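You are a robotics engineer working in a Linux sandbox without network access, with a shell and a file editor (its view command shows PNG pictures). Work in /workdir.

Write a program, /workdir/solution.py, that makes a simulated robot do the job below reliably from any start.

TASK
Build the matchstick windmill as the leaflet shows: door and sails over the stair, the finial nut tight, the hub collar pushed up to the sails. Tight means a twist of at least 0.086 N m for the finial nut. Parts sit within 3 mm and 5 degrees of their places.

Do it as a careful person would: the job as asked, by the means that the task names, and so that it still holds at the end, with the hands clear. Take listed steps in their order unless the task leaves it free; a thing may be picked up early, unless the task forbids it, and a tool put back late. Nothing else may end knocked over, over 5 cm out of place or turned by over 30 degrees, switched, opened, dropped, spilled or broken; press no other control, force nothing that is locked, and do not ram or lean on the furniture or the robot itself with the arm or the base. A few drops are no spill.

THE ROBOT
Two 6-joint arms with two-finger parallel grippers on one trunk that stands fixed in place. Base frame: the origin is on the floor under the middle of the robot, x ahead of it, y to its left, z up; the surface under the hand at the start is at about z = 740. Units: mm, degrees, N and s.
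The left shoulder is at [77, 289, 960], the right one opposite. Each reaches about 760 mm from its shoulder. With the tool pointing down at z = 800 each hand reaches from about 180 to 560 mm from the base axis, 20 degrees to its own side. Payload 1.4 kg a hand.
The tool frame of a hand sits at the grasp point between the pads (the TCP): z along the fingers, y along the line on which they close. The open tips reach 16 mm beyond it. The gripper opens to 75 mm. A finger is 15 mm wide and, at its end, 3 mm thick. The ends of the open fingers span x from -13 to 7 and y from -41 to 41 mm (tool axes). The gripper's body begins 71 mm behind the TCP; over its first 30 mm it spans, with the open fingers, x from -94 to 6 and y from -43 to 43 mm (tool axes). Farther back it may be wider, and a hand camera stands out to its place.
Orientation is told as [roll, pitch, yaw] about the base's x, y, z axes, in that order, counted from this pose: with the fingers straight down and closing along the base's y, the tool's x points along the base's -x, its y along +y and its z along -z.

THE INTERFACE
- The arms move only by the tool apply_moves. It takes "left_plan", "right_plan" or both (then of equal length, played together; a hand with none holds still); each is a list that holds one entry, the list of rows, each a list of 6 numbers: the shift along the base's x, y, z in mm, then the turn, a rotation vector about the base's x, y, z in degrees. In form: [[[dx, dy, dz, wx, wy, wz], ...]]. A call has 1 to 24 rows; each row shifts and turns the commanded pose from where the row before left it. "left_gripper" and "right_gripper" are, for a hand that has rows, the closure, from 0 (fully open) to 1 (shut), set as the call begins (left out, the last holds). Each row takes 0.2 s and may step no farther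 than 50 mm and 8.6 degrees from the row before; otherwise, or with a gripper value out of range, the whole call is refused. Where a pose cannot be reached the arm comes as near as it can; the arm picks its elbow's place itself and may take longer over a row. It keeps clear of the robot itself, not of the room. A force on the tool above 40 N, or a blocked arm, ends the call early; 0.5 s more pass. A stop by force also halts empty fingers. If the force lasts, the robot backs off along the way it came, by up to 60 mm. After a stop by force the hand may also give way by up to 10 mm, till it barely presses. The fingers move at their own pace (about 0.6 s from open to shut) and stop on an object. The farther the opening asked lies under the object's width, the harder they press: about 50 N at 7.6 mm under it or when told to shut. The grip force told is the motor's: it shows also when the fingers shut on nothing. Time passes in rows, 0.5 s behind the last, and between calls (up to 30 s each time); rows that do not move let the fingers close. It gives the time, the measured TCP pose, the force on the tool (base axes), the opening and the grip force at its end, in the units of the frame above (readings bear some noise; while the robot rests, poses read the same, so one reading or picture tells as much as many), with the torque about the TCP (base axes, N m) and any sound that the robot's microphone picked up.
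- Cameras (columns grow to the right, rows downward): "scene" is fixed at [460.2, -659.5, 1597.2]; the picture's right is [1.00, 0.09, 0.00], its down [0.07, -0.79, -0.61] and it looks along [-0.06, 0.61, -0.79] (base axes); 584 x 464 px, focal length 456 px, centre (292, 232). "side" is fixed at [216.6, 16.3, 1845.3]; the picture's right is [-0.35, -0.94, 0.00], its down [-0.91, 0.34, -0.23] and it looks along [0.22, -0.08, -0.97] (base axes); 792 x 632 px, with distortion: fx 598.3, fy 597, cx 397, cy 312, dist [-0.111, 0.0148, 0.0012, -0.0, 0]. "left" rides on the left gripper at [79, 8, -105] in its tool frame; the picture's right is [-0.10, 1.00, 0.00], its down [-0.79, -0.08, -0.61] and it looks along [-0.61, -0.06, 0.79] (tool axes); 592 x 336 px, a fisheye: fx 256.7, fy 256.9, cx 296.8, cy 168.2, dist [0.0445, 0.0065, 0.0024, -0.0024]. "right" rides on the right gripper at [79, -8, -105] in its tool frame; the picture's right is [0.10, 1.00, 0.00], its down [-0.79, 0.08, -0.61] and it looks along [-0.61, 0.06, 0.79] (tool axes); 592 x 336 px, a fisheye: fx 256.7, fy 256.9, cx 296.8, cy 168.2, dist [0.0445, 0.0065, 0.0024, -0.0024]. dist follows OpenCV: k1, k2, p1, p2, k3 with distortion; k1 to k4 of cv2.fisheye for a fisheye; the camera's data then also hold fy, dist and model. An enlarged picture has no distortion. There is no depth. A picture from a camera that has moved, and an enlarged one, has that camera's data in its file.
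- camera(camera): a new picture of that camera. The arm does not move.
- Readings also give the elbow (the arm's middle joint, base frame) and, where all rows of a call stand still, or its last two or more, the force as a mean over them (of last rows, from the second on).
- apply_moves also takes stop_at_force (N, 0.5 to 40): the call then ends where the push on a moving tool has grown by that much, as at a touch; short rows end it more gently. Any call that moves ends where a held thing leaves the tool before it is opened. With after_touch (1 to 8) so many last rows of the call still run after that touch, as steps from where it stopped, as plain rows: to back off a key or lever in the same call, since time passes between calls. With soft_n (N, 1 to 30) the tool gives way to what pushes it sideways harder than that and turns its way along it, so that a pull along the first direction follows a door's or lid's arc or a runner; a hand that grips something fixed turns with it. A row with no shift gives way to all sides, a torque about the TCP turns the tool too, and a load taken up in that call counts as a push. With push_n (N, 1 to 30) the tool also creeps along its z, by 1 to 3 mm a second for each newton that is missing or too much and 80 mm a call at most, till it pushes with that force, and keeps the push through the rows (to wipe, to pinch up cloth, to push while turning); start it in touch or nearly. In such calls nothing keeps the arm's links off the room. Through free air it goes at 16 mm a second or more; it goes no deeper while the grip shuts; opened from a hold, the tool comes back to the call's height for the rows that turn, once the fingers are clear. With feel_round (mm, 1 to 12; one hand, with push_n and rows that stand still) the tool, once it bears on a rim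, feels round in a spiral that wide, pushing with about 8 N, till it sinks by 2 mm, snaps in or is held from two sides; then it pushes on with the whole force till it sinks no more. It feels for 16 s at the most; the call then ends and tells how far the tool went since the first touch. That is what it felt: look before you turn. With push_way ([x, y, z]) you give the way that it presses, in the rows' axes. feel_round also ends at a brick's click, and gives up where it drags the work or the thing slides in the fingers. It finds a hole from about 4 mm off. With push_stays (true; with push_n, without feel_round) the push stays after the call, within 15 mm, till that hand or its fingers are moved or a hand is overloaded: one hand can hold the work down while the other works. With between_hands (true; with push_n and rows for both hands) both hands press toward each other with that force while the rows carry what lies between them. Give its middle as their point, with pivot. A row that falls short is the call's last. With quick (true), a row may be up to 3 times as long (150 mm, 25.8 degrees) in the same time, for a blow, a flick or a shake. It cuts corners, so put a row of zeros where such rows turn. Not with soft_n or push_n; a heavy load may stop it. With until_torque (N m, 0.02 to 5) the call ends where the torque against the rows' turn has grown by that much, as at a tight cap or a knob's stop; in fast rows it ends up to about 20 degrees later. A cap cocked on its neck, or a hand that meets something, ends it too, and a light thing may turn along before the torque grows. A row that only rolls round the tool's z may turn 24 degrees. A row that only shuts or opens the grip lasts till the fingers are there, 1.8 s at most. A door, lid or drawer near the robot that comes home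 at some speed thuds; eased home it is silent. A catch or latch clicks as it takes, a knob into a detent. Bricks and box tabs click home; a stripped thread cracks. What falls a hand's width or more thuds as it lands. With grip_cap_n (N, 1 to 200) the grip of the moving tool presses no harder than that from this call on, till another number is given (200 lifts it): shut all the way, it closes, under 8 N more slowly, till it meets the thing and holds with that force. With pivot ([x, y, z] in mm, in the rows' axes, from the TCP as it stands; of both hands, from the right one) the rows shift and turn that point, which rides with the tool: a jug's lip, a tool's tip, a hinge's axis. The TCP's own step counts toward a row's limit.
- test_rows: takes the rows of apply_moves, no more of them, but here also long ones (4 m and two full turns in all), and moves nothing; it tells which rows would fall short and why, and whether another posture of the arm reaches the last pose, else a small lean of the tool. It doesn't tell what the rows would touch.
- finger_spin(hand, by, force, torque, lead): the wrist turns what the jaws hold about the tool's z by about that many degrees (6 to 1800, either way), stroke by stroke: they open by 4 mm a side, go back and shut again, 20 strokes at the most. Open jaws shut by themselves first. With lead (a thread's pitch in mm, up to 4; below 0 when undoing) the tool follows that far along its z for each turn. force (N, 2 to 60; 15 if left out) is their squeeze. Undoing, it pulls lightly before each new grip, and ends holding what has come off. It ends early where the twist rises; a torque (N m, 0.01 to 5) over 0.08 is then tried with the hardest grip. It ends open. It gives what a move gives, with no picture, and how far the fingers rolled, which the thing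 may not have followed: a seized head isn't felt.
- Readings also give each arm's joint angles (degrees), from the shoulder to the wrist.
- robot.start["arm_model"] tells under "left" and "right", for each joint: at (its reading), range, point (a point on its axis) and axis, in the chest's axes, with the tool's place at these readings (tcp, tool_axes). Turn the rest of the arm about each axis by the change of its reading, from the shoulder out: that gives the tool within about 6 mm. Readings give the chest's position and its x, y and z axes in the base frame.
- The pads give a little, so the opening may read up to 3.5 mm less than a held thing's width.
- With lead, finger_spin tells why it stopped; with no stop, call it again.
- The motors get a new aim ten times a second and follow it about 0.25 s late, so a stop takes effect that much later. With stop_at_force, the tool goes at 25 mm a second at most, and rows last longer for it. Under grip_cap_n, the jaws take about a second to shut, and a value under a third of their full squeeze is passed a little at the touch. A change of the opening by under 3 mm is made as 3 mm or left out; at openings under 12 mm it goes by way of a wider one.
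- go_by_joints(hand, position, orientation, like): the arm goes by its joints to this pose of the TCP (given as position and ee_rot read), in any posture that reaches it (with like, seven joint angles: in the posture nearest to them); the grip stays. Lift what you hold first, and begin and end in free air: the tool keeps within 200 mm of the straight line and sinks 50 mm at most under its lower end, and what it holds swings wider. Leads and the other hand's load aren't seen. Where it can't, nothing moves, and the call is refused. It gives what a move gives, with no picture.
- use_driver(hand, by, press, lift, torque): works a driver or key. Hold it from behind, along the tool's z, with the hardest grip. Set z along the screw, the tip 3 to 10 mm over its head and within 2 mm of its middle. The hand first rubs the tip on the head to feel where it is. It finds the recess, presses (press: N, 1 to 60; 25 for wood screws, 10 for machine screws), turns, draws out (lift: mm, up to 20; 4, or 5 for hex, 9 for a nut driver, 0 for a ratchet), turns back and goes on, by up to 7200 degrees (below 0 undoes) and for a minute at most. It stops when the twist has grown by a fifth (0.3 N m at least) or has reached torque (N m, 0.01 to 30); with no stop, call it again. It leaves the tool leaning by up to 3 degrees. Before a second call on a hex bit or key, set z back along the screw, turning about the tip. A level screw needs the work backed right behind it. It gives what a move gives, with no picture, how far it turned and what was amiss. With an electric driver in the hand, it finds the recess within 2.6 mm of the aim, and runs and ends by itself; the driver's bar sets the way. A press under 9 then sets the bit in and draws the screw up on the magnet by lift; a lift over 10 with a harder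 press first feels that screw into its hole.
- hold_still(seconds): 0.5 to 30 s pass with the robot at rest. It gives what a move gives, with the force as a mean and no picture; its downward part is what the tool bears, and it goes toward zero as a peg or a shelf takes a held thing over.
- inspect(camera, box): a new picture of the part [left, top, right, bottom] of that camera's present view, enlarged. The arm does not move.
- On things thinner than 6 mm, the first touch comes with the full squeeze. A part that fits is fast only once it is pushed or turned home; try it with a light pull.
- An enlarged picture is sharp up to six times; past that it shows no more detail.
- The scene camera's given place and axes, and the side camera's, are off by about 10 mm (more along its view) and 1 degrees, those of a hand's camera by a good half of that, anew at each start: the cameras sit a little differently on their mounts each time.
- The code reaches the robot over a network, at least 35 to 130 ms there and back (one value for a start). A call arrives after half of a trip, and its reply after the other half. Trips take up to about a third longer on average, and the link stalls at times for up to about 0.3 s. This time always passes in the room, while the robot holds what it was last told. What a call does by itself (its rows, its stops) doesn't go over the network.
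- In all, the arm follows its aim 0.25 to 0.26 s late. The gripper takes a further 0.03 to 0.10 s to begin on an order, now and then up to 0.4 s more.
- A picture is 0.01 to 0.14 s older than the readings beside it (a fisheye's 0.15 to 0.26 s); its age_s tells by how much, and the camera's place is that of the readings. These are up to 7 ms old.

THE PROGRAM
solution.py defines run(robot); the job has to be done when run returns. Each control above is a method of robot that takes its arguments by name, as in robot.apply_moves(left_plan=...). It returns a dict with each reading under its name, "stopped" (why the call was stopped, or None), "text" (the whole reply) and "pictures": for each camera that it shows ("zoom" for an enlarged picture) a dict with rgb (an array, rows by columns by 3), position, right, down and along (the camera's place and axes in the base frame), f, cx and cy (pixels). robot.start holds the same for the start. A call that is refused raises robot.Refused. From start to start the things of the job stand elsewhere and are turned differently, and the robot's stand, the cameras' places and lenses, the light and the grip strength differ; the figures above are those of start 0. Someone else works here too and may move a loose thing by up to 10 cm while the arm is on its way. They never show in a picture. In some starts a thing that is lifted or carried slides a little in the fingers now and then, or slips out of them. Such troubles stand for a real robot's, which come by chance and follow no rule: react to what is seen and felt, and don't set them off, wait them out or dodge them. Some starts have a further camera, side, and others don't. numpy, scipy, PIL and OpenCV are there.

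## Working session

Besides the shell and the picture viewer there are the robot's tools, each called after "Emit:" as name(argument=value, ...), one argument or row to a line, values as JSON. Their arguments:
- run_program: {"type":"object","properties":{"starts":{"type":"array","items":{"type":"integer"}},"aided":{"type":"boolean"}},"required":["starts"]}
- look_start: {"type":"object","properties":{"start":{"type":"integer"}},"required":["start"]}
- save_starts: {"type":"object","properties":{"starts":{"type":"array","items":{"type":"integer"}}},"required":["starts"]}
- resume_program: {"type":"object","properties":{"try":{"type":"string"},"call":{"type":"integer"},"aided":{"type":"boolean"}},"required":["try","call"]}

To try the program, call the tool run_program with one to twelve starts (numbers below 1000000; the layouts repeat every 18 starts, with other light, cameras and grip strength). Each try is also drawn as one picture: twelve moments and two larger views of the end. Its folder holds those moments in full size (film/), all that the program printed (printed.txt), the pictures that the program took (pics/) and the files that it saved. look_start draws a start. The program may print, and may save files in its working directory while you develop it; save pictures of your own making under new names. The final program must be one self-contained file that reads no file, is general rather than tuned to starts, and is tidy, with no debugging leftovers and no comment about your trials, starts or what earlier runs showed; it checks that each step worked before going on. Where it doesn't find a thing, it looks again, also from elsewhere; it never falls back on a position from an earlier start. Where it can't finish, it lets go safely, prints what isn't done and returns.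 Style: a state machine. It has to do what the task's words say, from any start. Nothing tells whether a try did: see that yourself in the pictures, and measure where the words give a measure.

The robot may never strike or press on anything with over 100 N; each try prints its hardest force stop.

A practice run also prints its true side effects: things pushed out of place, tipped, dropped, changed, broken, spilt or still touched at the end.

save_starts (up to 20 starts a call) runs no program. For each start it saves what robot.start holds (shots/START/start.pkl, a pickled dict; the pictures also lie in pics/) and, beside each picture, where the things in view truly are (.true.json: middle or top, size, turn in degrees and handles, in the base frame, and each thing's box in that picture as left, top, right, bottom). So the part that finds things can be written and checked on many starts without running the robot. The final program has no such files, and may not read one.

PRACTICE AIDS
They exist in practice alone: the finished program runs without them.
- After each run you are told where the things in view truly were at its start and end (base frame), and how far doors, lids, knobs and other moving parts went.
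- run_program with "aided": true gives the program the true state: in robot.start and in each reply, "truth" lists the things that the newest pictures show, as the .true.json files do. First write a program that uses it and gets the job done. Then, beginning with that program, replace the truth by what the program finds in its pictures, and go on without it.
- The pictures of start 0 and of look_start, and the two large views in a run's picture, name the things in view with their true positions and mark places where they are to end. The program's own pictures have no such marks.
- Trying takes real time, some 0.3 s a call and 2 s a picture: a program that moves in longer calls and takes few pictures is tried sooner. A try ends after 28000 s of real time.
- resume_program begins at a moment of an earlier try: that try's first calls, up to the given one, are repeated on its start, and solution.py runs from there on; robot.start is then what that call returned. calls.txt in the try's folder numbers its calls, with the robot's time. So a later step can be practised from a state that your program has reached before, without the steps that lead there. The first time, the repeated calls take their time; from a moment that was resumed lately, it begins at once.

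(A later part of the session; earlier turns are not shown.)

```bash
cd /workdir && cat src/d_kit.py src/e_vision.py
```

```text
from c_shapes import *

# ----------------------------------------------------------------------------
# The kit. Each part is described as it stands in the finished mill, whose front faces -x.
# ----------------------------------------------------------------------------

BOARD_SIZE, BOARD_THICKNESS = np.array([300.0, 840.0]), 12.0
GROUND_SIZE = np.array([136.0, 116.0, 12.0])


def peg(z, width=16.0, height=11.0, at=(0, 0)):
    return stack(4, [(z, width), (z + height - 1, width), (z + height, width - 2)], WOOD, at)


def socket(width=16.5, at=(0, 0)):
    return stack(4, [(-0.1, width), (1, width)], DARK, at)


def panel(low, high, width, zs, material, quarter=0):
    """A thin panel on a wall of a tier that tapers from width low to width high."""
    corners = [(-(low + (high - low) * z / 30) / 2 - depth, y, z)
               for y in (-width / 2, width / 2) for z in zs for depth in (0.1, -0.5)]
    return np.array(corners) @ turn(Z, quarter * 90 * DEG).T, material


def door_tier_solids():
    return [stack(8, [(0, 60), (30, 55)], BROWN), peg(30), socket(),
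            panel(60, 55, 13.5, (11.3, 28.5), WHITE)]


def tier_solids(low, band):
    high, between = low - 5, low - 5 * 21.7 / 30
    return [stack(8, [(0, low), (21.7, between)], WOOD), stack(8, [(21.7, between), (30, high)], band),
            peg(30), socket()] + [panel(low, high, 6.5, (7, 17), DARK, k) for k in range(4)]


def gallery_solids():
    return [stack(8, [(0, 84), (5, 84)], BROWN), stack(8, [(5, 49), (18, 49)], BROWN), peg(18), socket()]


def stair_solids():
    return [box((-16, 16), 24, (0, 4.2), WOOD), box((-8, 16), 24, (4.2, 8.6), WOOD),
            box((0, 16), 24, (8.6, 13), WOOD), socket(9.5, (8, 0))]


def head_solids():
    return [box((-30, 45), 40, (0, 26), WOOD), peg(26, 15, 8.6), socket(),
            stack(12, [(34.6, 5.5), (57.5, 5.5)], STEEL), box((26, 41), 5.3, (25, 26.1), DARK),
            box((-30.1, -29), 8.4, (11.2, 19.6), DARK)]


def roof_solids():
    return [stack(4, [(0, 44), (9, 44), (22, 18)], RED), box(6.5, 6.5, (21, 22.1), DARK), socket(15.5)]


def nut_solids():
    ball = [(18 + 5.2 * np.sin(a), 10.4 * np.cos(a)) for a in np.radians([-70, -35, 0, 30])]
    return [stack(20, [(0, 17.8), (12, 17.8)], BRASS), stack(12, ball + [(25.3, 1)], BRASS),
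            stack(12, [(-0.1, 6), (1, 6)], DARK)]


def vane_solids():
    outline = [(-7.5, 13), (8, 13), (26.5, 27), (26.5, 53), (-7.5, 39)]
    return [(np.array([(x, y, z) for x, z in outline for y in (-2.5, 2.5)], float), WOOD),
            box(15, 5, (0, 13), WOOD)]


def shaft_solids():
    return placed(LAID, [stack(4, [(-45.5, 6), (-44.5, 8), (18, 8), (19, 6)], WOOD),
                         stack(4, [(-16, 16), (0, 16)], BROWN)])


def sail_solids(colour):
    solids = [box(7, 23.5, 23.5, colour), box(7.2, 9.3, 9.3, DARK), box(5, 132, 4.3, colour)]
    for sign in (-1, 1):
        solids.append(box(2, (sign * 21.3, sign * 65.9), 23.6, WHITE))
        for y in np.linspace(22.4, 64.8, 5):
            solids.append(box(3.5, (sign * y - 1.2, sign * y + 1.2), 24, colour))
    return solids


def collar_solids():
    return placed(LAID, [stack(8, [(-6, 22), (6, 22)], GREEN)]) + [box(12.2, 8.4, 8.4, DARK)]


def ground_solids():
    solids = [box(*GROUND_SIZE[:2], (0, 12), GREEN), peg(12, at=(10, 0)), peg(12, 9, 7, at=(-30, 0))]
    for sign in (-1, 1):
        solids += [box((sign * 68.5, sign * 77.5), 82, (0, 8), BEECH),
                   box(96, (sign * 58.5, sign * 67.5), (0, 8), BEECH)]
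    return solids


def board_solids():
    """The board with its mat, and the table round it; the origin is the middle of the mat."""
    return [box(*BOARD_SIZE, (-0.1, 0), MAT), box(*BOARD_SIZE, (-BOARD_THICKNESS, -0.1), RIM),
            box(900, 2000, (-40, -BOARD_THICKNESS), TABLE)]


def holder_solids():
    """The blocks on the board in which the sails and the vane come."""
    return [box((-109.4, -90.6), (-293.7, -256.3), (0, 26), BEECH),
            box((46, 74.4), (-374.4, -355.6), (0, 13), BEECH),
            box((-25, -18.5), (-285, -265), (0, 11.6), BEECH),
            box((-11, -4.5), (-285, -265), (0, 11.6), BEECH)]


# A finger's sections in the tool's frame, from its tip back: z, least x, inner and outer face.
FINGER = [(16, -6.9, 0.05, 2.6), (-9.8, -27.7, 0.75, 7.0), (-45.8, -64.2, 3.8, 21.7), (-62, -64.2, 3.8, 21.7)]
PALM = box((-96, 8), 92, (-200, -58), BLACK)


def finger_solids(opening):
    return [(np.array([(x, sign * (opening / 2 + y), z) for z, back, inner, outer in pair
                       for x in (back, 6) for y in (inner, outer)]), BLACK)
            for sign in (-1, 1) for pair in itertools.pairwise(FINGER)]
from d_kit import *

# ----------------------------------------------------------------------------
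# Vision: colours, edges, and the fit of shapes to a picture
# ----------------------------------------------------------------------------

# The look of each material from shade to full light, after white balance.
SHADES = {
    WOOD: [(45, 28, 14), (100, 68, 36), (170, 128, 78), (225, 190, 140), (248, 232, 195)],
    BROWN: [(22, 10, 7), (55, 25, 15), (120, 65, 40), (195, 130, 95)],
    RED: [(35, 6, 5), (90, 15, 12), (160, 40, 32), (215, 75, 62)],
    GREEN: [(12, 22, 8), (40, 70, 25), (100, 140, 75), (150, 185, 125)],
    BLUE: [(8, 12, 35), (25, 40, 95), (70, 95, 165), (120, 145, 215)],
    BRASS: [(45, 30, 8), (110, 80, 22), (190, 150, 60), (245, 215, 130)],
    STEEL: [(70, 68, 66), (235, 233, 230)],
    WHITE: [(70, 66, 58), (150, 146, 138), (235, 232, 225)],
    DARK: [(5, 4, 4), (35, 26, 20)],
    BEECH: [(70, 48, 30), (150, 115, 80), (240, 205, 165)],
    RIM: [(30, 22, 15), (75, 55, 38), (130, 105, 85)],
    MAT: [(35, 36, 39), (95, 97, 105), (165, 168, 182)],
    TABLE: [(70, 70, 71), (250, 250, 252)],
    BLACK: [(5, 5, 5), (55, 55, 56)],
}
# Brightness and two colour differences, weighted by how much they tell.
OPPONENT = np.array([[0.1, 0.1, 0.1], [1.0, -1.0, 0.0], [0.35, 0.35, -0.7]], np.float32).T


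def colour_costs():
    """A table, by colour in 64 steps a channel, of how unlike each material it is."""
    level = np.arange(64, dtype=np.float32) * 4 + 1.5
    rgb = np.stack(np.meshgrid(level, level, level, indexing="ij"), -1).reshape(-1, 3)
    seen = rgb @ OPPONENT
    table = np.full((len(rgb), OTHER + 1), 3.0, np.float32)
    for material, shades in SHADES.items():
        knots = np.array(shades, np.float32) @ OPPONENT
        wanted = np.stack([np.interp(seen[:, 0], knots[:, 0], k) for k in knots.T], 1)
        off, strength = seen - wanted, norm(wanted[:, 1:])
        hue = unit(wanted[:, 1:] + 1e-3)
        along = (off[:, 1:] * hue).sum(1)
        across = off[:, 1] * hue[:, 1] - off[:, 2] * hue[:, 0]
        noise = 2.5 + 0.04 * seen[:, 0]
        square = ((off[:, 0] / 3) ** 2 + (along / (noise + 0.2 * strength)) ** 2
                  + (across / (noise + 0.05 * strength)) ** 2)
        table[:, material] = 2 * np.log1p(square / 3)
    return table


COSTS = colour_costs()


def costs_of(rgb):
    index = np.clip(rgb, 0, 255).astype(np.int32) >> 2
    return COSTS[(index[..., 0] << 12) + (index[..., 1] << 6) + index[..., 2]]


def sample(image, uv):
    """Values of an image at pixel positions of any shape."""
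    flat = uv.reshape(len(uv), -1, 2).astype(np.float32)
    values = cv2.remap(image, flat, None, cv2.INTER_LINEAR, borderMode=cv2.BORDER_REPLICATE)
    return values.reshape(uv.shape[:-1] + image.shape[2:])


class View:
    """A picture without distortion, and the best known pose of its camera."""

    range = 400.0

    def __init__(self, picture, at, gain=1.0, screens=()):
        self.pose, self.f, self.screens = at, picture["f"], list(screens)
        self.middle = np.array([picture["cx"], picture["cy"]]) - 0.5
        self.rgb = picture["rgb"].astype(np.float32) * np.float32(gain)
        self.size = np.array(self.rgb.shape[1::-1])
        self.closed, self.lines, self.doubt = {}, None, spread(0.01, 0.003)

    def local(self, points):
        return (points - self.pose[:3, 3]) @ self.pose[:3, :3]

    def project(self, points):
        local = self.local(points)
        return local[..., :2] / np.maximum(local[..., 2:], 1e-3) * self.f + self.middle

    def rays(self, uv):
        local = np.concatenate([(uv - self.middle) / self.f, np.ones(uv.shape[:-1] + (1,))], -1)
        return unit(local @ self.pose[:3, :3].T)

    def on_plane(self, uv, height):
        return meet_level(self.pose[:3, 3], self.rays(uv), height)

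    def shows(self, uv, border=2):
        return ((uv > border) & (uv < self.size - 1 - border)).all(-1)

    def plain(self, point):
        """The picture with the dark joints between the matchsticks near a point filled in."""
        width = int(np.clip(round(0.2 * self.f / max(self.local(point)[2], 50)), 0, 2)) * 2 + 1
        if width not in self.closed:
            kernel = cv2.getStructuringElement(cv2.MORPH_ELLIPSE, (width, width))
            smooth = cv2.GaussianBlur(self.rgb, (0, 0), 0.6)
            self.closed[width] = cv2.morphologyEx(smooth, cv2.MORPH_CLOSE, kernel)
        return self.closed[width]

    def ridges(self):
        """How much brighter than its surroundings each pixel of the mat is."""
        if self.lines is None:
            soft = cv2.GaussianBlur(self.rgb, (0, 0), 1.0)
            grey, broad = soft.mean(2), cv2.GaussianBlur(soft.mean(2), (0, 0), 2.5)
            mat = cv2.erode((costs_of(soft)[..., MAT] < 2.5).astype(np.uint8), np.ones((7, 7)))
            self.lines = np.clip((grey - broad) / (broad + 10), -0.04, 0.04) * mat
        return self.lines

    def covered(self, bodies):
        """Which pixels show some bodies."""
        mask = np.zeros(self.rgb.shape[:2], np.uint8)
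        for body in bodies:
            for corners, _ in body.shape.solids:
                points = apply(body.pose, corners)
                ahead = self.local(points)[:, 2] - 10
                front, back = (a.ravel() for a in np.meshgrid(np.flatnonzero(ahead > 0), np.flatnonzero(ahead <= 0)))
                cut = points[front] + (points[back] - points[front]) * (ahead[front] / (ahead[front] - ahead[back]))[:, None]
                if (ahead > 0).any():
                    uv = self.project(np.vstack([points[ahead > 0], cut]))
                    cv2.fillConvexPoly(mask, cv2.convexHull(uv.round().astype(np.int32)), 1)
        return mask > 0

    def cast(self, uv, bodies):
        """Range, material, surface normal and body number that pixels should show."""
        rays = self.rays(uv)
        depth, material = np.full(len(uv), np.inf), np.full(len(uv), OTHER)
        normal, number = np.zeros((len(uv), 3)), np.full(len(uv), -1)
        for k, body in enumerate(bodies):
            shape, rot = body.shape, body.pose[:3, :3]
            reach, plane = shape.cast((self.pose[:3, 3] - body.pose[:3, 3]) @ rot, rays @ rot)
            nearer = reach < depth
            depth[nearer], number[nearer] = reach[nearer], k
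            material[nearer] = shape.materials[shape.owner[plane[nearer]]]
            normal[nearer] = shape.normals[plane[nearer]] @ rot.T
        return depth, material, normal, number


class Edges:
    """The points of some bodies' edges that a view should show, and what lies on either side."""

    def __init__(self, view, bodies, others=()):
        eye = view.pose[:3, 3]
        points, steps, index = [], [], []
        for body in bodies:
            shape = body.shape
            facing = shape.normals @ apply(inv(body.pose), eye) + shape.offsets > 0
            one, two = shape.sides.T
            sharp = (shape.normals[one] * shape.normals[two]).sum(1) < 0.6
            keep = np.flatnonzero((facing[one] != facing[two]) | (facing[one] & sharp))
            points.append(apply(body.pose, shape.edge_points[keep]))
            steps.append(shape.edge_steps[keep] @ body.pose[:3, :3].T)
            index.append(keep)
        points, steps, index = np.vstack(points), np.vstack(steps), np.concatenate(index)
        uv = view.project(points)
        along = view.project(points + steps / 2) - view.project(points - steps / 2)
        scale = view.f / np.maximum(view.local(points)[:, 2], 1e-3)
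        keep = view.shows(uv, 4) & (norm(along) > 0.25 * scale * norm(steps))
        points, uv, along, scale, index = (a[keep] for a in (points, uv, along, scale, index))
        across = unit(along)[:, ::-1] * [1, -1]
        side = across * np.maximum(0.45 * scale, 1.2)[:, None]
        hits = view.cast(np.vstack([uv, uv - side, uv + side]), list(bodies) + list(others))
        depth, material, normal, number = (np.split(a, 3) for a in hits)
        reach = norm(points - eye)
        own = [(number[k] >= 0) & (number[k] < len(bodies)) for k in (1, 2)]
        hidden = [(depth[k] < reach - 1.5) & ~own[k - 1] for k in (1, 2)]
        rise = normal[1][:, 2] - normal[2][:, 2]
        keep = ((depth[0] > reach - 0.6) & ~hidden[0] & ~hidden[1] & (own[0] | own[1])
                & ((material[1] != material[2]) | (np.abs(rise) > 0.5)))
        self.points, self.along, self.across = points[keep], along[keep], across[keep]
        self.scale, self.rise, self.index = scale[keep], rise[keep], index[keep]
        self.materials = material[1][keep], material[2][keep]
        self.own = own[0][keep], own[1][keep]

    def find(self, view, points, reach):
        """Where the picture shows these edges within reach mm: offsets in pixels, and weights."""
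        count, rows = 12, np.arange(len(points))
        step = np.maximum(reach * self.scale / 8, 0.6)
        offsets = np.arange(-count, count + 1)
        line = view.project(points)[:, None] + (offsets * step[:, None])[..., None] * self.across[:, None]
        taps = np.array([-0.4, -0.2, 0, 0.2, 0.4])[:, None] * self.along[:, None, None]
        rgb = sample(view.plain(points.mean(0)), line[:, :, None] + taps).mean(2)

        costs = costs_of(rgb)
        sides = [costs[rows, :, material] for material in self.materials]
        for k in (0, 1):
            rest = costs.copy()
            rest[rows, :, self.materials[1 - k]] = np.inf
            sides[k] = np.where(self.own[k][:, None], sides[k], np.minimum(sides[k], rest.min(2) + 1))
        same = (self.materials[0] == self.materials[1])[:, None]
        lead = np.cumsum(np.c_[0 * step, np.tanh((sides[1] - sides[0]) / 2)], 1)
        inner = np.arange(4, 2 * count - 3)
        colour = (lead[:, inner] - lead[:, inner - 4] - lead[:, inner + 5] + lead[:, inner + 1]) / 8

        seen = rgb @ OPPONENT * np.float32([3.0, 1.3, 1.3])
        change = (seen[:, inner + 1] - seen[:, inner - 1]
                  + 0.5 * (seen[:, inner + 2] - seen[:, inner - 2]))
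        strength = norm(change) / (14 + 0.12 * seen[:, inner, 0])
        shading = np.tanh(-change[..., 0] * np.sign(self.rise)[:, None] / 40)
        fitting = np.exp(-np.minimum(sides[0], sides[1])[:, inner] / 6)
        evidence = np.log1p(strength) + np.where(same, shading * fitting - 0.6, 1.5 * colour)
        score = evidence - 0.6 * (offsets[inner] / 8) ** 2
        best = np.clip(score.argmax(1), 1, len(inner) - 2)
        low, mid, high = (evidence[rows, best + k] for k in (-1, 0, 1))
        fine = np.clip(0.5 * (high - low) / np.maximum(2 * mid - low - high, 1e-3), -0.7, 0.7)
        return (offsets[inner][best] + fine) * step, np.clip(mid - 0.5, 0, 1.5) / 1.5

    def slopes(self, view, points):
        """By how many pixels each edge moves across itself for a shift of its point."""
        local = view.local(points)
        depthwise = -(self.across * local[:, :2]).sum(1) / local[:, 2]
        return np.c_[self.across, depthwise] * (view.f / local[:, 2:]) @ view.pose[:3, :3].T


NO_ROWS = np.zeros((0, 6)), np.zeros(0), np.zeros(0), np.zeros(0)


def edge_rows(view, bodies, others, reach, origin):
    """How edges move for a motion of bodies about origin, how far off they are, and their weights."""
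    edges = Edges(view, bodies, others) if bodies else None
    if not edges or len(edges.points) < 3:
        return NO_ROWS
    offsets, clear = edges.find(view, edges.points, reach)
    across = edges.slopes(view, edges.points) / edges.scale[:, None]
    return (np.c_[across, np.cross(edges.points - origin, across)], offsets / edges.scale, clear,
            np.hypot(0.2, 0.5 / edges.scale))


class Grid:
    """The pieces of the mat's lines that a view shows: one every 10 mm, each fifth one stronger."""

    PIECES = np.array([(axis, k % 5 == 0, *np.roll([way * (BOARD_SIZE[axis] / 2 - 10 * k), b], axis), 0)
                       for axis, way in ((0, -1), (1, 1)) for k in range(1, int(BOARD_SIZE[axis] / 10))
                       for b in np.arange(20, BOARD_SIZE[1 - axis] - 19, 20) - BOARD_SIZE[1 - axis] / 2])

    def __init__(self, view, board, others):
        points = apply(board.pose, self.PIECES[:, 2:])
        sight = points - view.pose[:3, 3]
        keep = np.flatnonzero(view.shows(view.project(points), 8) & (view.local(points)[:, 2] > 40)
                              & (sight[:, 2] < -0.3 * norm(sight)))
        keep = keep[view.cast(view.project(points[keep]), others)[3] < 0]
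        keep = keep[np.argsort(norm(sight[keep]) * (1 - 0.4 * self.PIECES[keep, 1]))[:500]]
        self.axis, self.strong = self.PIECES[keep, 0].astype(int), self.PIECES[keep, 1] > 0
        self.points, self.across = points[keep], board.pose[:3, :3].T[self.axis]
        self.pixel = view.local(self.points)[:, 2] / view.f
        rise = (sight[keep] * self.across).sum(1) / sight[keep, 2]
        self.slant = self.across - Z * rise[:, None]

    def profiles(self, view, offsets):
        lines = self.points[:, None] + offsets[..., None] * self.across[:, None]
        along = np.linspace(-9, 9, 16)[:, None] * np.cross(Z, self.across)[:, None, None]
        return sample(view.ridges(), view.project(lines[:, :, None] + along)).mean(2)

    def slopes(self, origin):
        return np.c_[unit(self.slant), np.cross(self.points - origin, unit(self.slant))]

    def lock(self, view, doubt):
        """The camera's motion, likely under its covariance, that brings most lines onto the picture's."""
        offsets, slopes = np.linspace(-16, 16, 81), self.slopes(view.pose[:3, 3]) * norm(self.slant)[:, None]
        profiles = np.clip(self.profiles(view, offsets), 0, 0.02) * (1 + self.strong)[:, None]
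        profiles = cv2.GaussianBlur(profiles.astype(np.float32), (9, 1), 1.3)
        random, root = np.random.default_rng(0), np.linalg.cholesky(doubt)
        tries, rows = random.normal(size=(3000, 6)) * 1.5, np.arange(len(slopes)) * len(offsets)
        for width in (0.6, 0.4, 0.25, 0.15, 0):
            index = np.clip(tries @ (slopes @ root).T / 0.4 + 40.5, 0, 80).astype(np.int32)
            score = profiles.ravel()[index + rows].mean(1) / (profiles.mean() + 1e-9)
            best = tries[np.argsort(0.01 * (tries ** 2).sum(1) - score)[:40]]
            tries = np.vstack([best, np.repeat(best, 15, 0) + random.normal(size=(600, 6)) * width])
        return root @ best[0]

    def rows(self, view, reach):
        """As edge_rows, for a motion of the mat about the camera."""
        if not len(self.points):
            return NO_ROWS
        step = np.maximum(0.5 * self.pixel * norm(self.slant), reach / 8)
        profile = self.profiles(view, np.arange(-8, 9) * step[:, None])
        best, rows = profile[:, 1:-1].argmax(1) + 1, np.arange(len(step))
        low, mid, high = (profile[rows, best + k] for k in (-1, 0, 1))
        fine = np.clip(0.5 * (high - low) / np.maximum(2 * mid - low - high, 1e-6), -0.7, 0.7)
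        return (self.slopes(view.pose[:3, 3]), (best - 8 + fine) * step / norm(self.slant),
                4 * np.clip(mid / 0.006 - 0.25, 0, 1), np.hypot(0.08, 0.35 * self.pixel))


def robust_step(rows, reach, stiffness, pull):
    """The motion that best explains the rows under a prior, what they tell, and the share that agrees."""
    slopes, misses, clear, noise = (np.concatenate(a) for a in zip(*rows))
    step, weights = np.linalg.solve(stiffness, pull), 0 * clear
    step *= min(1, 0.2 * reach / max(np.abs(slopes @ step).max(initial=0), 1e-9))
    for narrowing in (0.8, 0.5, 0.3, 0.25, 0.25):
        width = np.maximum(narrowing * reach, noise)
        weights = clear / (1 + ((misses - slopes @ step) / width) ** 2) ** 2 / (2 * width) ** 2
        told = slopes.T @ (slopes * weights[:, None])
        step = np.linalg.solve(told + stiffness, slopes.T @ (weights * misses) + pull)
    agreeing = (clear > 0.25) & (np.abs(misses - slopes @ step) < 2 * noise)
    return step, told, agreeing


def narrowing_reaches(first):
    """Search distances from the first down to 1 mm."""
    count = int(np.ceil(np.log(max(first, 1.5)) / np.log(1.5))) + 1
    return np.r_[np.geomspace(max(first, 1.5), 1, count), 1]


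class Fit:
    """The outcome of fitting: a pose, its covariance, and the share and number of edges that agree."""

    def __init__(self, at, doubt, agreeing):
        self.pose, self.doubt = at, doubt
        self.share, self.count = agreeing.sum() / max(len(agreeing), 1), agreeing.sum()


def fit_together(bodies, doubts, views, others, reach, starts=None):
    """Fits bodies and cameras to the edges in the views; each is expected at its pose, within its doubt."""
    bodies = [Body(body.shape, body.pose) for body in bodies]
    things = bodies + views
    expected = [thing.pose for thing in things]
    stiffness = np.linalg.inv(block_diag(*doubts, *(view.doubt for view in views)))
    for body, start in zip(bodies, starts or ()):
        body.pose = start
    for reach in narrowing_reaches(reach):
        rows = []
        for (b, body), (v, view) in itertools.product(enumerate(bodies), enumerate(views, len(bodies))):
            rest = [other for other in bodies if other is not body] + list(others) + view.screens
            own, *measured = edge_rows(view, [body], rest, reach, body.pose[:3, 3])
            slopes = np.zeros((len(own), len(things), 6))
            slopes[:, b], slopes[:, v] = own, -own
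            slopes[:, v, 3:] -= np.cross(body.pose[:3, 3] - view.pose[:3, 3], own[:, :3])
            rows.append((slopes.reshape(len(own), 6 * len(things)), *measured))
        pull = stiffness @ np.concatenate([gap(thing.pose, at) for thing, at in zip(things, expected)])
        step, told, agreeing = robust_step(rows, reach, stiffness, pull)
        for thing, own in zip(things, step.reshape(-1, 6)):
            thing.pose = moved(thing.pose, own)
    doubt = np.linalg.inv(told + stiffness)
    counts = np.cumsum([len(row[0]) for row in rows])[len(views) - 1::len(views)]
    return [Fit(body.pose, doubt[6 * b:6 * b + 6, 6 * b:6 * b + 6], own)
            for b, (body, own) in enumerate(zip(bodies, np.split(agreeing, counts)))]


def fit_shape(shape, expected, doubt, views, others, reach, start=None):
    """Fits one shape and leaves the cameras as they are."""
    views = [copy.copy(view) for view in views]
    return fit_together([Body(shape, expected)], [doubt], views, others, reach, [expected if start is None else start])[0]


def fit_camera(view, doubt, board, anchors, others, reach):
    """Moves a view's camera to where the mat and some known bodies are seen in their places."""
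    expected, stiffness, grid = view.pose, np.linalg.inv(doubt), None
    others = list(others) + view.screens
    for reach in narrowing_reaches(reach):
        if reach < 3 and grid is None:
            grid = Grid(view, board, anchors + others)
            if len(grid.points) > 30:
                view.pose = moved(view.pose, -grid.lock(view, doubt))
        if grid is None:
            rows = [edge_rows(view, [board] + anchors, others, reach, view.pose[:3, 3])]
        else:
            rows = [edge_rows(view, anchors, [board] + others, reach, view.pose[:3, 3]),
                    grid.rows(view, reach)]
        step, told, agreeing = robust_step(rows, reach, stiffness, stiffness @ gap(expected, view.pose))
        view.pose, doubt = moved(view.pose, -step), np.linalg.inv(told / 10 + stiffness)
    return Fit(view.pose, np.linalg.inv(told + stiffness / 25), agreeing)
```

```bash
cd /workdir && cat src/f_space.py src/g_hand.py
```

```text
from e_vision import *

# ----------------------------------------------------------------------------
# Free space: the arm as a set of balls, and how far they keep from bodies
# ----------------------------------------------------------------------------


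def finger_points():
    """Points on the finger that closes toward -y, as it stands when shut."""
    zs, backs, inners, outers = np.array(FINGER[::-1]).T
    points = []
    for z in (16, 13, 10, 6, 2, -3, -9, -16, -24, -33, -45, -60):
        back, inner, outer = (np.interp(z, zs, a) for a in (backs, inners, outers))
        count = int((6 - back) / (4.5 if z > -10 else 8 if z > -30 else 14)) + 2
        points += [(x, y, z) for x in np.linspace(back, 6, count) for y in (inner, outer)]
    return np.array(points)


FINGER_POINTS = finger_points()
# x, y, z and radius, in the tool's frame, of the gripper's body and of the camera on its rod.
BODY_BALLS = np.array([(x, y, -84, 18) for x in (-82, -57, -32, -6) for y in (-32, -11, 11, 32)]
                      + [(-44, 0, z, 35) for z in (-115, -140, -165)]
                      + [(x, 0, -115, 10) for x in (0, 16, 32, 48, 64)]
                      + [(86, y, -114, 17) for y in (-8, 8)], float)
# The same for the links behind the gripper, by the number of the link.
LINK_BALLS = {1: np.array([(0, 0, z, 45) for z in (130, 200, 264)], float),
              2: np.array([(x, 0, 55, 42) for x in (50, 100, 150, 200, 245)], float),
              3: np.array([(30, 0, 20, 38), (74, 0, 0, 36), (74, 0, 60, 44)], float)}
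BEAM_MIDDLE, BEAM_SIZE = np.array([30.0, 0, 820]), np.array([272.0, 848, 64])


def gripper_balls(opening):
    """The gripper in the tool's frame."""
    finger = np.vstack([np.c_[FINGER_POINTS, np.zeros(len(FINGER_POINTS))],
                        [(x, 13, -68, 13) for x in (-86, -64, -42, -20, -2)]]) + [0, opening / 2, 0, 0]
    return np.vstack([finger, finger * [1, -1, 1, 1], BODY_BALLS])


def shape_balls(shape, at):
    """A carried shape, as points along its edges."""
    points = np.vstack([shape.corners, shape.edge_points[::3]])
    points = points[np.unique(np.round(points / 3), axis=0, return_index=True)[1]]
    return np.c_[apply(at, points), np.zeros(len(points))]


def link_balls(side, tools):
    """Centres and radii of the arm behind the gripper, for a stack of tool poses."""
    frames = links(side, inverse(side, tools))
    return (np.concatenate([apply(frames[k], balls[:, :3]) for k, balls in LINK_BALLS.items()], -2),
            np.concatenate([balls[:, 3] for balls in LINK_BALLS.values()]))


def body_room(side, q):
    """How far a hand keeps from the beam that bears the arms and from its own upper arm."""
    frames = links(side, q)
    balls = np.vstack([BODY_BALLS[[0, 3, 12, 15, 16, 18, -2, -1]], [(0, y, -70, 14) for y in (-50, 50)]])
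    centres = np.concatenate([apply(frames[6], balls[:, :3]), apply(frames[3], LINK_BALLS[3][:, :3])], -2)
    radii = np.r_[balls[:, 3], LINK_BALLS[3][:, 3]]
    beam = norm(np.maximum(np.abs(centres - BEAM_MIDDLE) - BEAM_SIZE / 2, 0))
    arm = norm(centres[..., None, :] - apply(frames[1], np.outer([-50, 0, 50, 100, 150], Z))[..., None, :, :])
    return (np.minimum(beam, arm.min(-1) - 40) - radii).min(-1)


def clearance(centres, radii, bodies, enough=25.0):
    """For each of a stack of sets of balls, their least distance from the bodies, up to enough."""
    least = np.full(len(centres), float(enough))
    low, high = (centres - radii[:, None]).min(1) - enough, (centres + radii[:, None]).max(1) + enough
    for body in bodies:
        shape, corners = body.shape, apply(body.pose, body.shape.corners)
        sets = np.flatnonzero(((low < corners.max(0)) & (high > corners.min(0))).all(1))
        local = (centres[sets] - body.pose[:3, 3]) @ body.pose[:3, :3]
        outside = (np.abs(local - shape.centre) - (shape.high - shape.centre)).max(-1)
        which, ball = np.nonzero(outside < radii + least[sets, None])
        if len(which):
            np.minimum.at(least, sets[which], shape.distance(local[which, ball]) - radii[ball])
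    return least


def straight(start, end, step=4.0):
    """Poses along the straight way from one pose to another, without the first."""
    way = gap(start, end)
    count = int(np.ceil(max(norm(way[:3]) / step, norm(way[3:]) / DEG / step * 2.5, 1)))
    return np.array([moved(start, way * k / count) for k in range(1, count + 1)])


def joint_line(side, start, end, step):
    """Joint angles from start to end, without the first, about step mm and step / 6 degrees apart."""
    tools = forward(side, np.linspace(start, end, 7))
    ways = gaps(tools[:-1], tools[1:])
    longest = max(norm(ways[:, :3]).max(), norm(ways[:, 3:]).max() / DEG * 6) * 6
    return np.linspace(start, end, int(longest / step) + 2)[1:]
from f_space import *

# ----------------------------------------------------------------------------
# A hand: its moves against the joints' friction, its grip and its camera
# ----------------------------------------------------------------------------

FULL_OPENING = 75.0
# How far each joint trails its command by friction, and its stiffness in N mm per radian.
FRICTION = np.radians([0.35, 1.15, 0.7, 0.65, 0.65, 0.6])
RUN_UP = np.radians([0.6, 1.0, 1.0, 1.2, 0.9, 1.0])
SCATTER = np.radians([0.12, 0.35, 0.35, 0.17, 0.1, 0.2])
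STIFFNESS = np.array([80e3, 80e3, 80e3, 10e3, 10e3, 10e3])


class Trouble(Exception):
    """A step did not work."""


class NoWay(Trouble):
    """An arm cannot get to a pose."""


class Stopped(Trouble):
    """A move ended early."""


class Load:
    """A part in a hand, with its pose in the tool's frame."""

    def __init__(self, part, at):
        self.part, self.pose = part, at


def camera_pose(picture):
    u, _, v = np.linalg.svd(np.c_[picture["right"], picture["down"], picture["along"]])
    return pose(u @ v, picture["position"])


class Hand:
    """One arm with its gripper and camera. Poses are true ones unless they are called read."""

    def __init__(self, robot, name):
        self.robot, self.name, self.side = robot, name, SIDES[name]
        self.model, self.play = ArmModel(self.side), np.zeros(6)
        self.read(robot.start)
        self.command = self.q.copy()
        self.trail = np.array([-FRICTION, FRICTION])
        self.lens = robot.start["pictures"][name]
        self.read_mount = inv(self.reading) @ camera_pose(self.lens)
        self.mount_error, self.mount_known = np.eye(4), False
        rgb = self.lens["rgb"].reshape(-1, 3) + 1.0
        rgb = rgb[rgb.max(1) > np.percentile(rgb.max(1), 35)]
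        self.gain = 1 / np.median(rgb / rgb.mean(1, keepdims=True), 0)
        self.load = None

    def read(self, reply):
        angles = Rotation.from_euler("xyz", reply[f"{self.name}_ee_rot"], degrees=True)
        self.reading = pose(angles.as_matrix() @ DOWN, reply[f"{self.name}_position"])
        self.q = inverse(self.side, self.reading)
        self.opening = reply[f"{self.name}_grip_width"]
        self.force = np.array(reply[f"{self.name}_ft_force"])
        self.reply = reply

    @property
    def tool(self):
        return self.model.true(self.q, self.play)

    @property
    def mount(self):
        return self.mount_error @ self.read_mount

    def bearing(self, point):
        """The heading from the shoulder toward a point."""
        return np.arctan2(*(point - shoulder(self.side))[1::-1])

    def gripper(self):
        return Body(Shape(finger_solids(self.opening) + [PALM], 200), self.tool)

    # Moves

    def run(self, commands, **options):
        """Plays a list of joint commands, split where one is too long for a row."""
        steps = []
        for before, command in itertools.pairwise([self.command, *commands]):
            steps.extend(joint_line(self.side, before, command, 48))
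        for first in range(0, len(steps), 24):
            chunk, before = np.array(steps[first:first + 24]), self.q
            tools = forward(self.side, np.vstack([self.command, chunk]))
            rows = gaps(tools[:-1], tools[1:]) / np.r_[1, 1, 1, DEG, DEG, DEG]
            self.read(self.robot.apply_moves(**{f"{self.name}_plan": [rows.tolist()]}, **options))
            self.command = chunk[-1]
            self.track_backlash(before, chunk)
            if self.reply["stopped"]:
                self.command = self.q.copy()
                raise Stopped(f"the {self.name} arm was stopped: {self.reply['stopped']}")
            if "out of reach" in self.reply["text"]:
                self.reset()
                raise NoWay(f"the {self.name} arm fell short")

    def reset(self, q=None):
        """Sets the commanded pose outright, after a call that has left it somewhere unknown."""
        self.command = self.q.copy() if q is None else q
        at, before = forward(self.side, self.command), self.q
        angles = Rotation.from_matrix(at[:3, :3] @ DOWN).as_euler("xyz", degrees=True)
        self.read(self.robot.go_by_joints(hand=self.name, position=at[:3, 3].tolist(), orientation=angles.tolist(),
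                                          like=self.reply[f"{self.name}_joint angles"]))
        self.track_backlash(before, [self.command])

    def track_backlash(self, before, commands):
        motor = [before]
        for command in commands:
            motor.append(np.clip(motor[-1], command - self.trail[1], command - self.trail[0]))
        steps = np.diff(motor, axis=0)
        made, wanted = self.q - before, motor[-1] - before
        one_way = np.abs(steps).sum(0) < np.abs(wanted) + 0.1 * DEG
        for step in np.where(one_way, made / len(steps), steps):
            self.play = np.clip(self.play + step / ArmModel.BACKLASH, -1, 1)

    def follow(self, path, **options):
        """Goes through joint readings, leading each joint by as much as it trails."""
        way, commands = np.zeros(6), []
        for before, q in itertools.pairwise([self.q, *path]):
            way = np.clip(way + (q - before) / (0.25 * FRICTION), -1, 1)
            commands.append(q + self.trail.mean(0) + way * np.diff(self.trail, axis=0)[0] / 2)
        last_stretch = path[-1] - (self.q if len(path) < 3 else path[-3])
        self.run(commands, **options)
        for joint in np.flatnonzero((np.abs(way) == 1) & (np.abs(last_stretch) > FRICTION)):
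            k, trailed = int(way[joint] > 0), self.command[joint] - self.q[joint]
            self.trail[k, joint] += 0.15 * np.clip(trailed - self.trail[k, joint], -0.5 * DEG, 0.5 * DEG)

    def joints_along(self, tools):
        """Joint readings for a row of poses that begins where the hand is."""
        path, play = self.model.joints(tools, self.play), [self.play]
        for step in np.diff(np.vstack([self.q, path]), axis=0):
            play.append(np.clip(play[-1] + step / ArmModel.BACKLASH, -1, 1))
        return self.model.joints(tools, np.array(play[1:]))

    def glide(self, tool, step=6.0, **options):
        """Goes straight to a pose, by step mm a row."""
        self.follow(self.joints_along(straight(self.tool, tool, step)), **options)

    def line_up(self, point, spot, way, tolerance=0.45):
        """Sets two joints so that a turn of a third carries a point of the tool through a spot.

        A joint cannot make a small step, for it sticks and then slips; so it takes a run-up, from
        the side away from the work, until it happens to stop in the right place. Gives the third
        joint and its turn for a millimetre along way.
        """
        slopes = jacobian(self.side, self.q, apply(self.tool, point))[:3].T
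        driver = int(np.argmax(np.abs(unit(slopes) @ way) - 0.1 * (norm(slopes) < 300) - (norm(slopes) < 120)))
        pair = list(max(itertools.combinations(np.delete(np.arange(5), driver), 2), key=lambda two: abs(
            np.linalg.det(unit(slopes[[driver, *two]]))) / (norm(slopes) * SCATTER)[list(two)].sum()))
        sides = np.where(slopes @ way > 0, 1.0, -1.0)
        rest, lead = self.q.copy(), FRICTION * 1.25
        for attempt in range(14):
            turns = np.zeros(6)
            for _ in range(2):
                reached = apply(self.model.true(self.q + turns, self.play), point)
                turns[[driver] + pair] += np.linalg.solve(slopes[[driver] + pair].T, spot - reached)
            across = (slopes - np.outer(slopes @ way / (slopes[driver] @ way), slopes[driver])) * turns[:, None]
            if norm(across.sum(0)) < tolerance * (1 + attempt / 14):
                break
            moving = [j for j in pair if norm(across[j]) > 0.6 * tolerance] or pair
            play = np.where(np.isin(np.arange(6), moving), sides, self.play)
            wanted = self.q + turns + ArmModel.BACKLASH * (play - self.play)
            back, fore = rest.copy(), rest.copy()
            back[moving] = (wanted - sides * (RUN_UP + FRICTION))[moving]
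            fore[moving] = (wanted + sides * lead)[moving]
            self.run([back, back, back, fore, fore])
            self.play[moving] = sides[moving]
            lead[moving] += 0.6 * (sides * (wanted - self.q))[moving]
            rest[moving] = (self.q + 0.3 * sides * FRICTION)[moving]
        return driver, 1 / (slopes[driver] @ way), rest

    def grip(self, opening, **options):
        closure = float(np.clip(1 - opening / FULL_OPENING, 0, 1))
        self.run([self.command], **{f"{self.name}_gripper": closure}, **options)

    # The camera

    def picture(self, point, radius):
        """An enlarged view of a ball in the room."""
        lens, local = self.lens, apply(inv(self.tool @ self.mount), point)
        off = np.arctan2(norm(local[:2]), local[2])
        off *= 1 + sum(k * off ** (2 * n + 2) for n, k in enumerate(lens["dist"]))
        middle = unit(local[:2]) * off * lens["f"] + [lens["cx"], lens["cy"]]
        size = np.array(lens["rgb"].shape[1::-1])
        half = np.clip(np.arctan2(radius, norm(local)) * lens["f"], 50, size[1] / 2)
        middle = np.clip(middle, half, size - half)
        frame = np.r_[middle - half, middle + half].round().astype(int).tolist()
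        picture = self.robot.inspect(camera=self.name, box=frame)["pictures"]["zoom"]
        mount = self.mount_error @ inv(self.reading) @ camera_pose(picture)
        mount[:3, 3] = self.mount[:3, 3]
        view = View(picture, self.tool @ mount, self.gain, [self.gripper()])
        view.mount = mount
        return view
```

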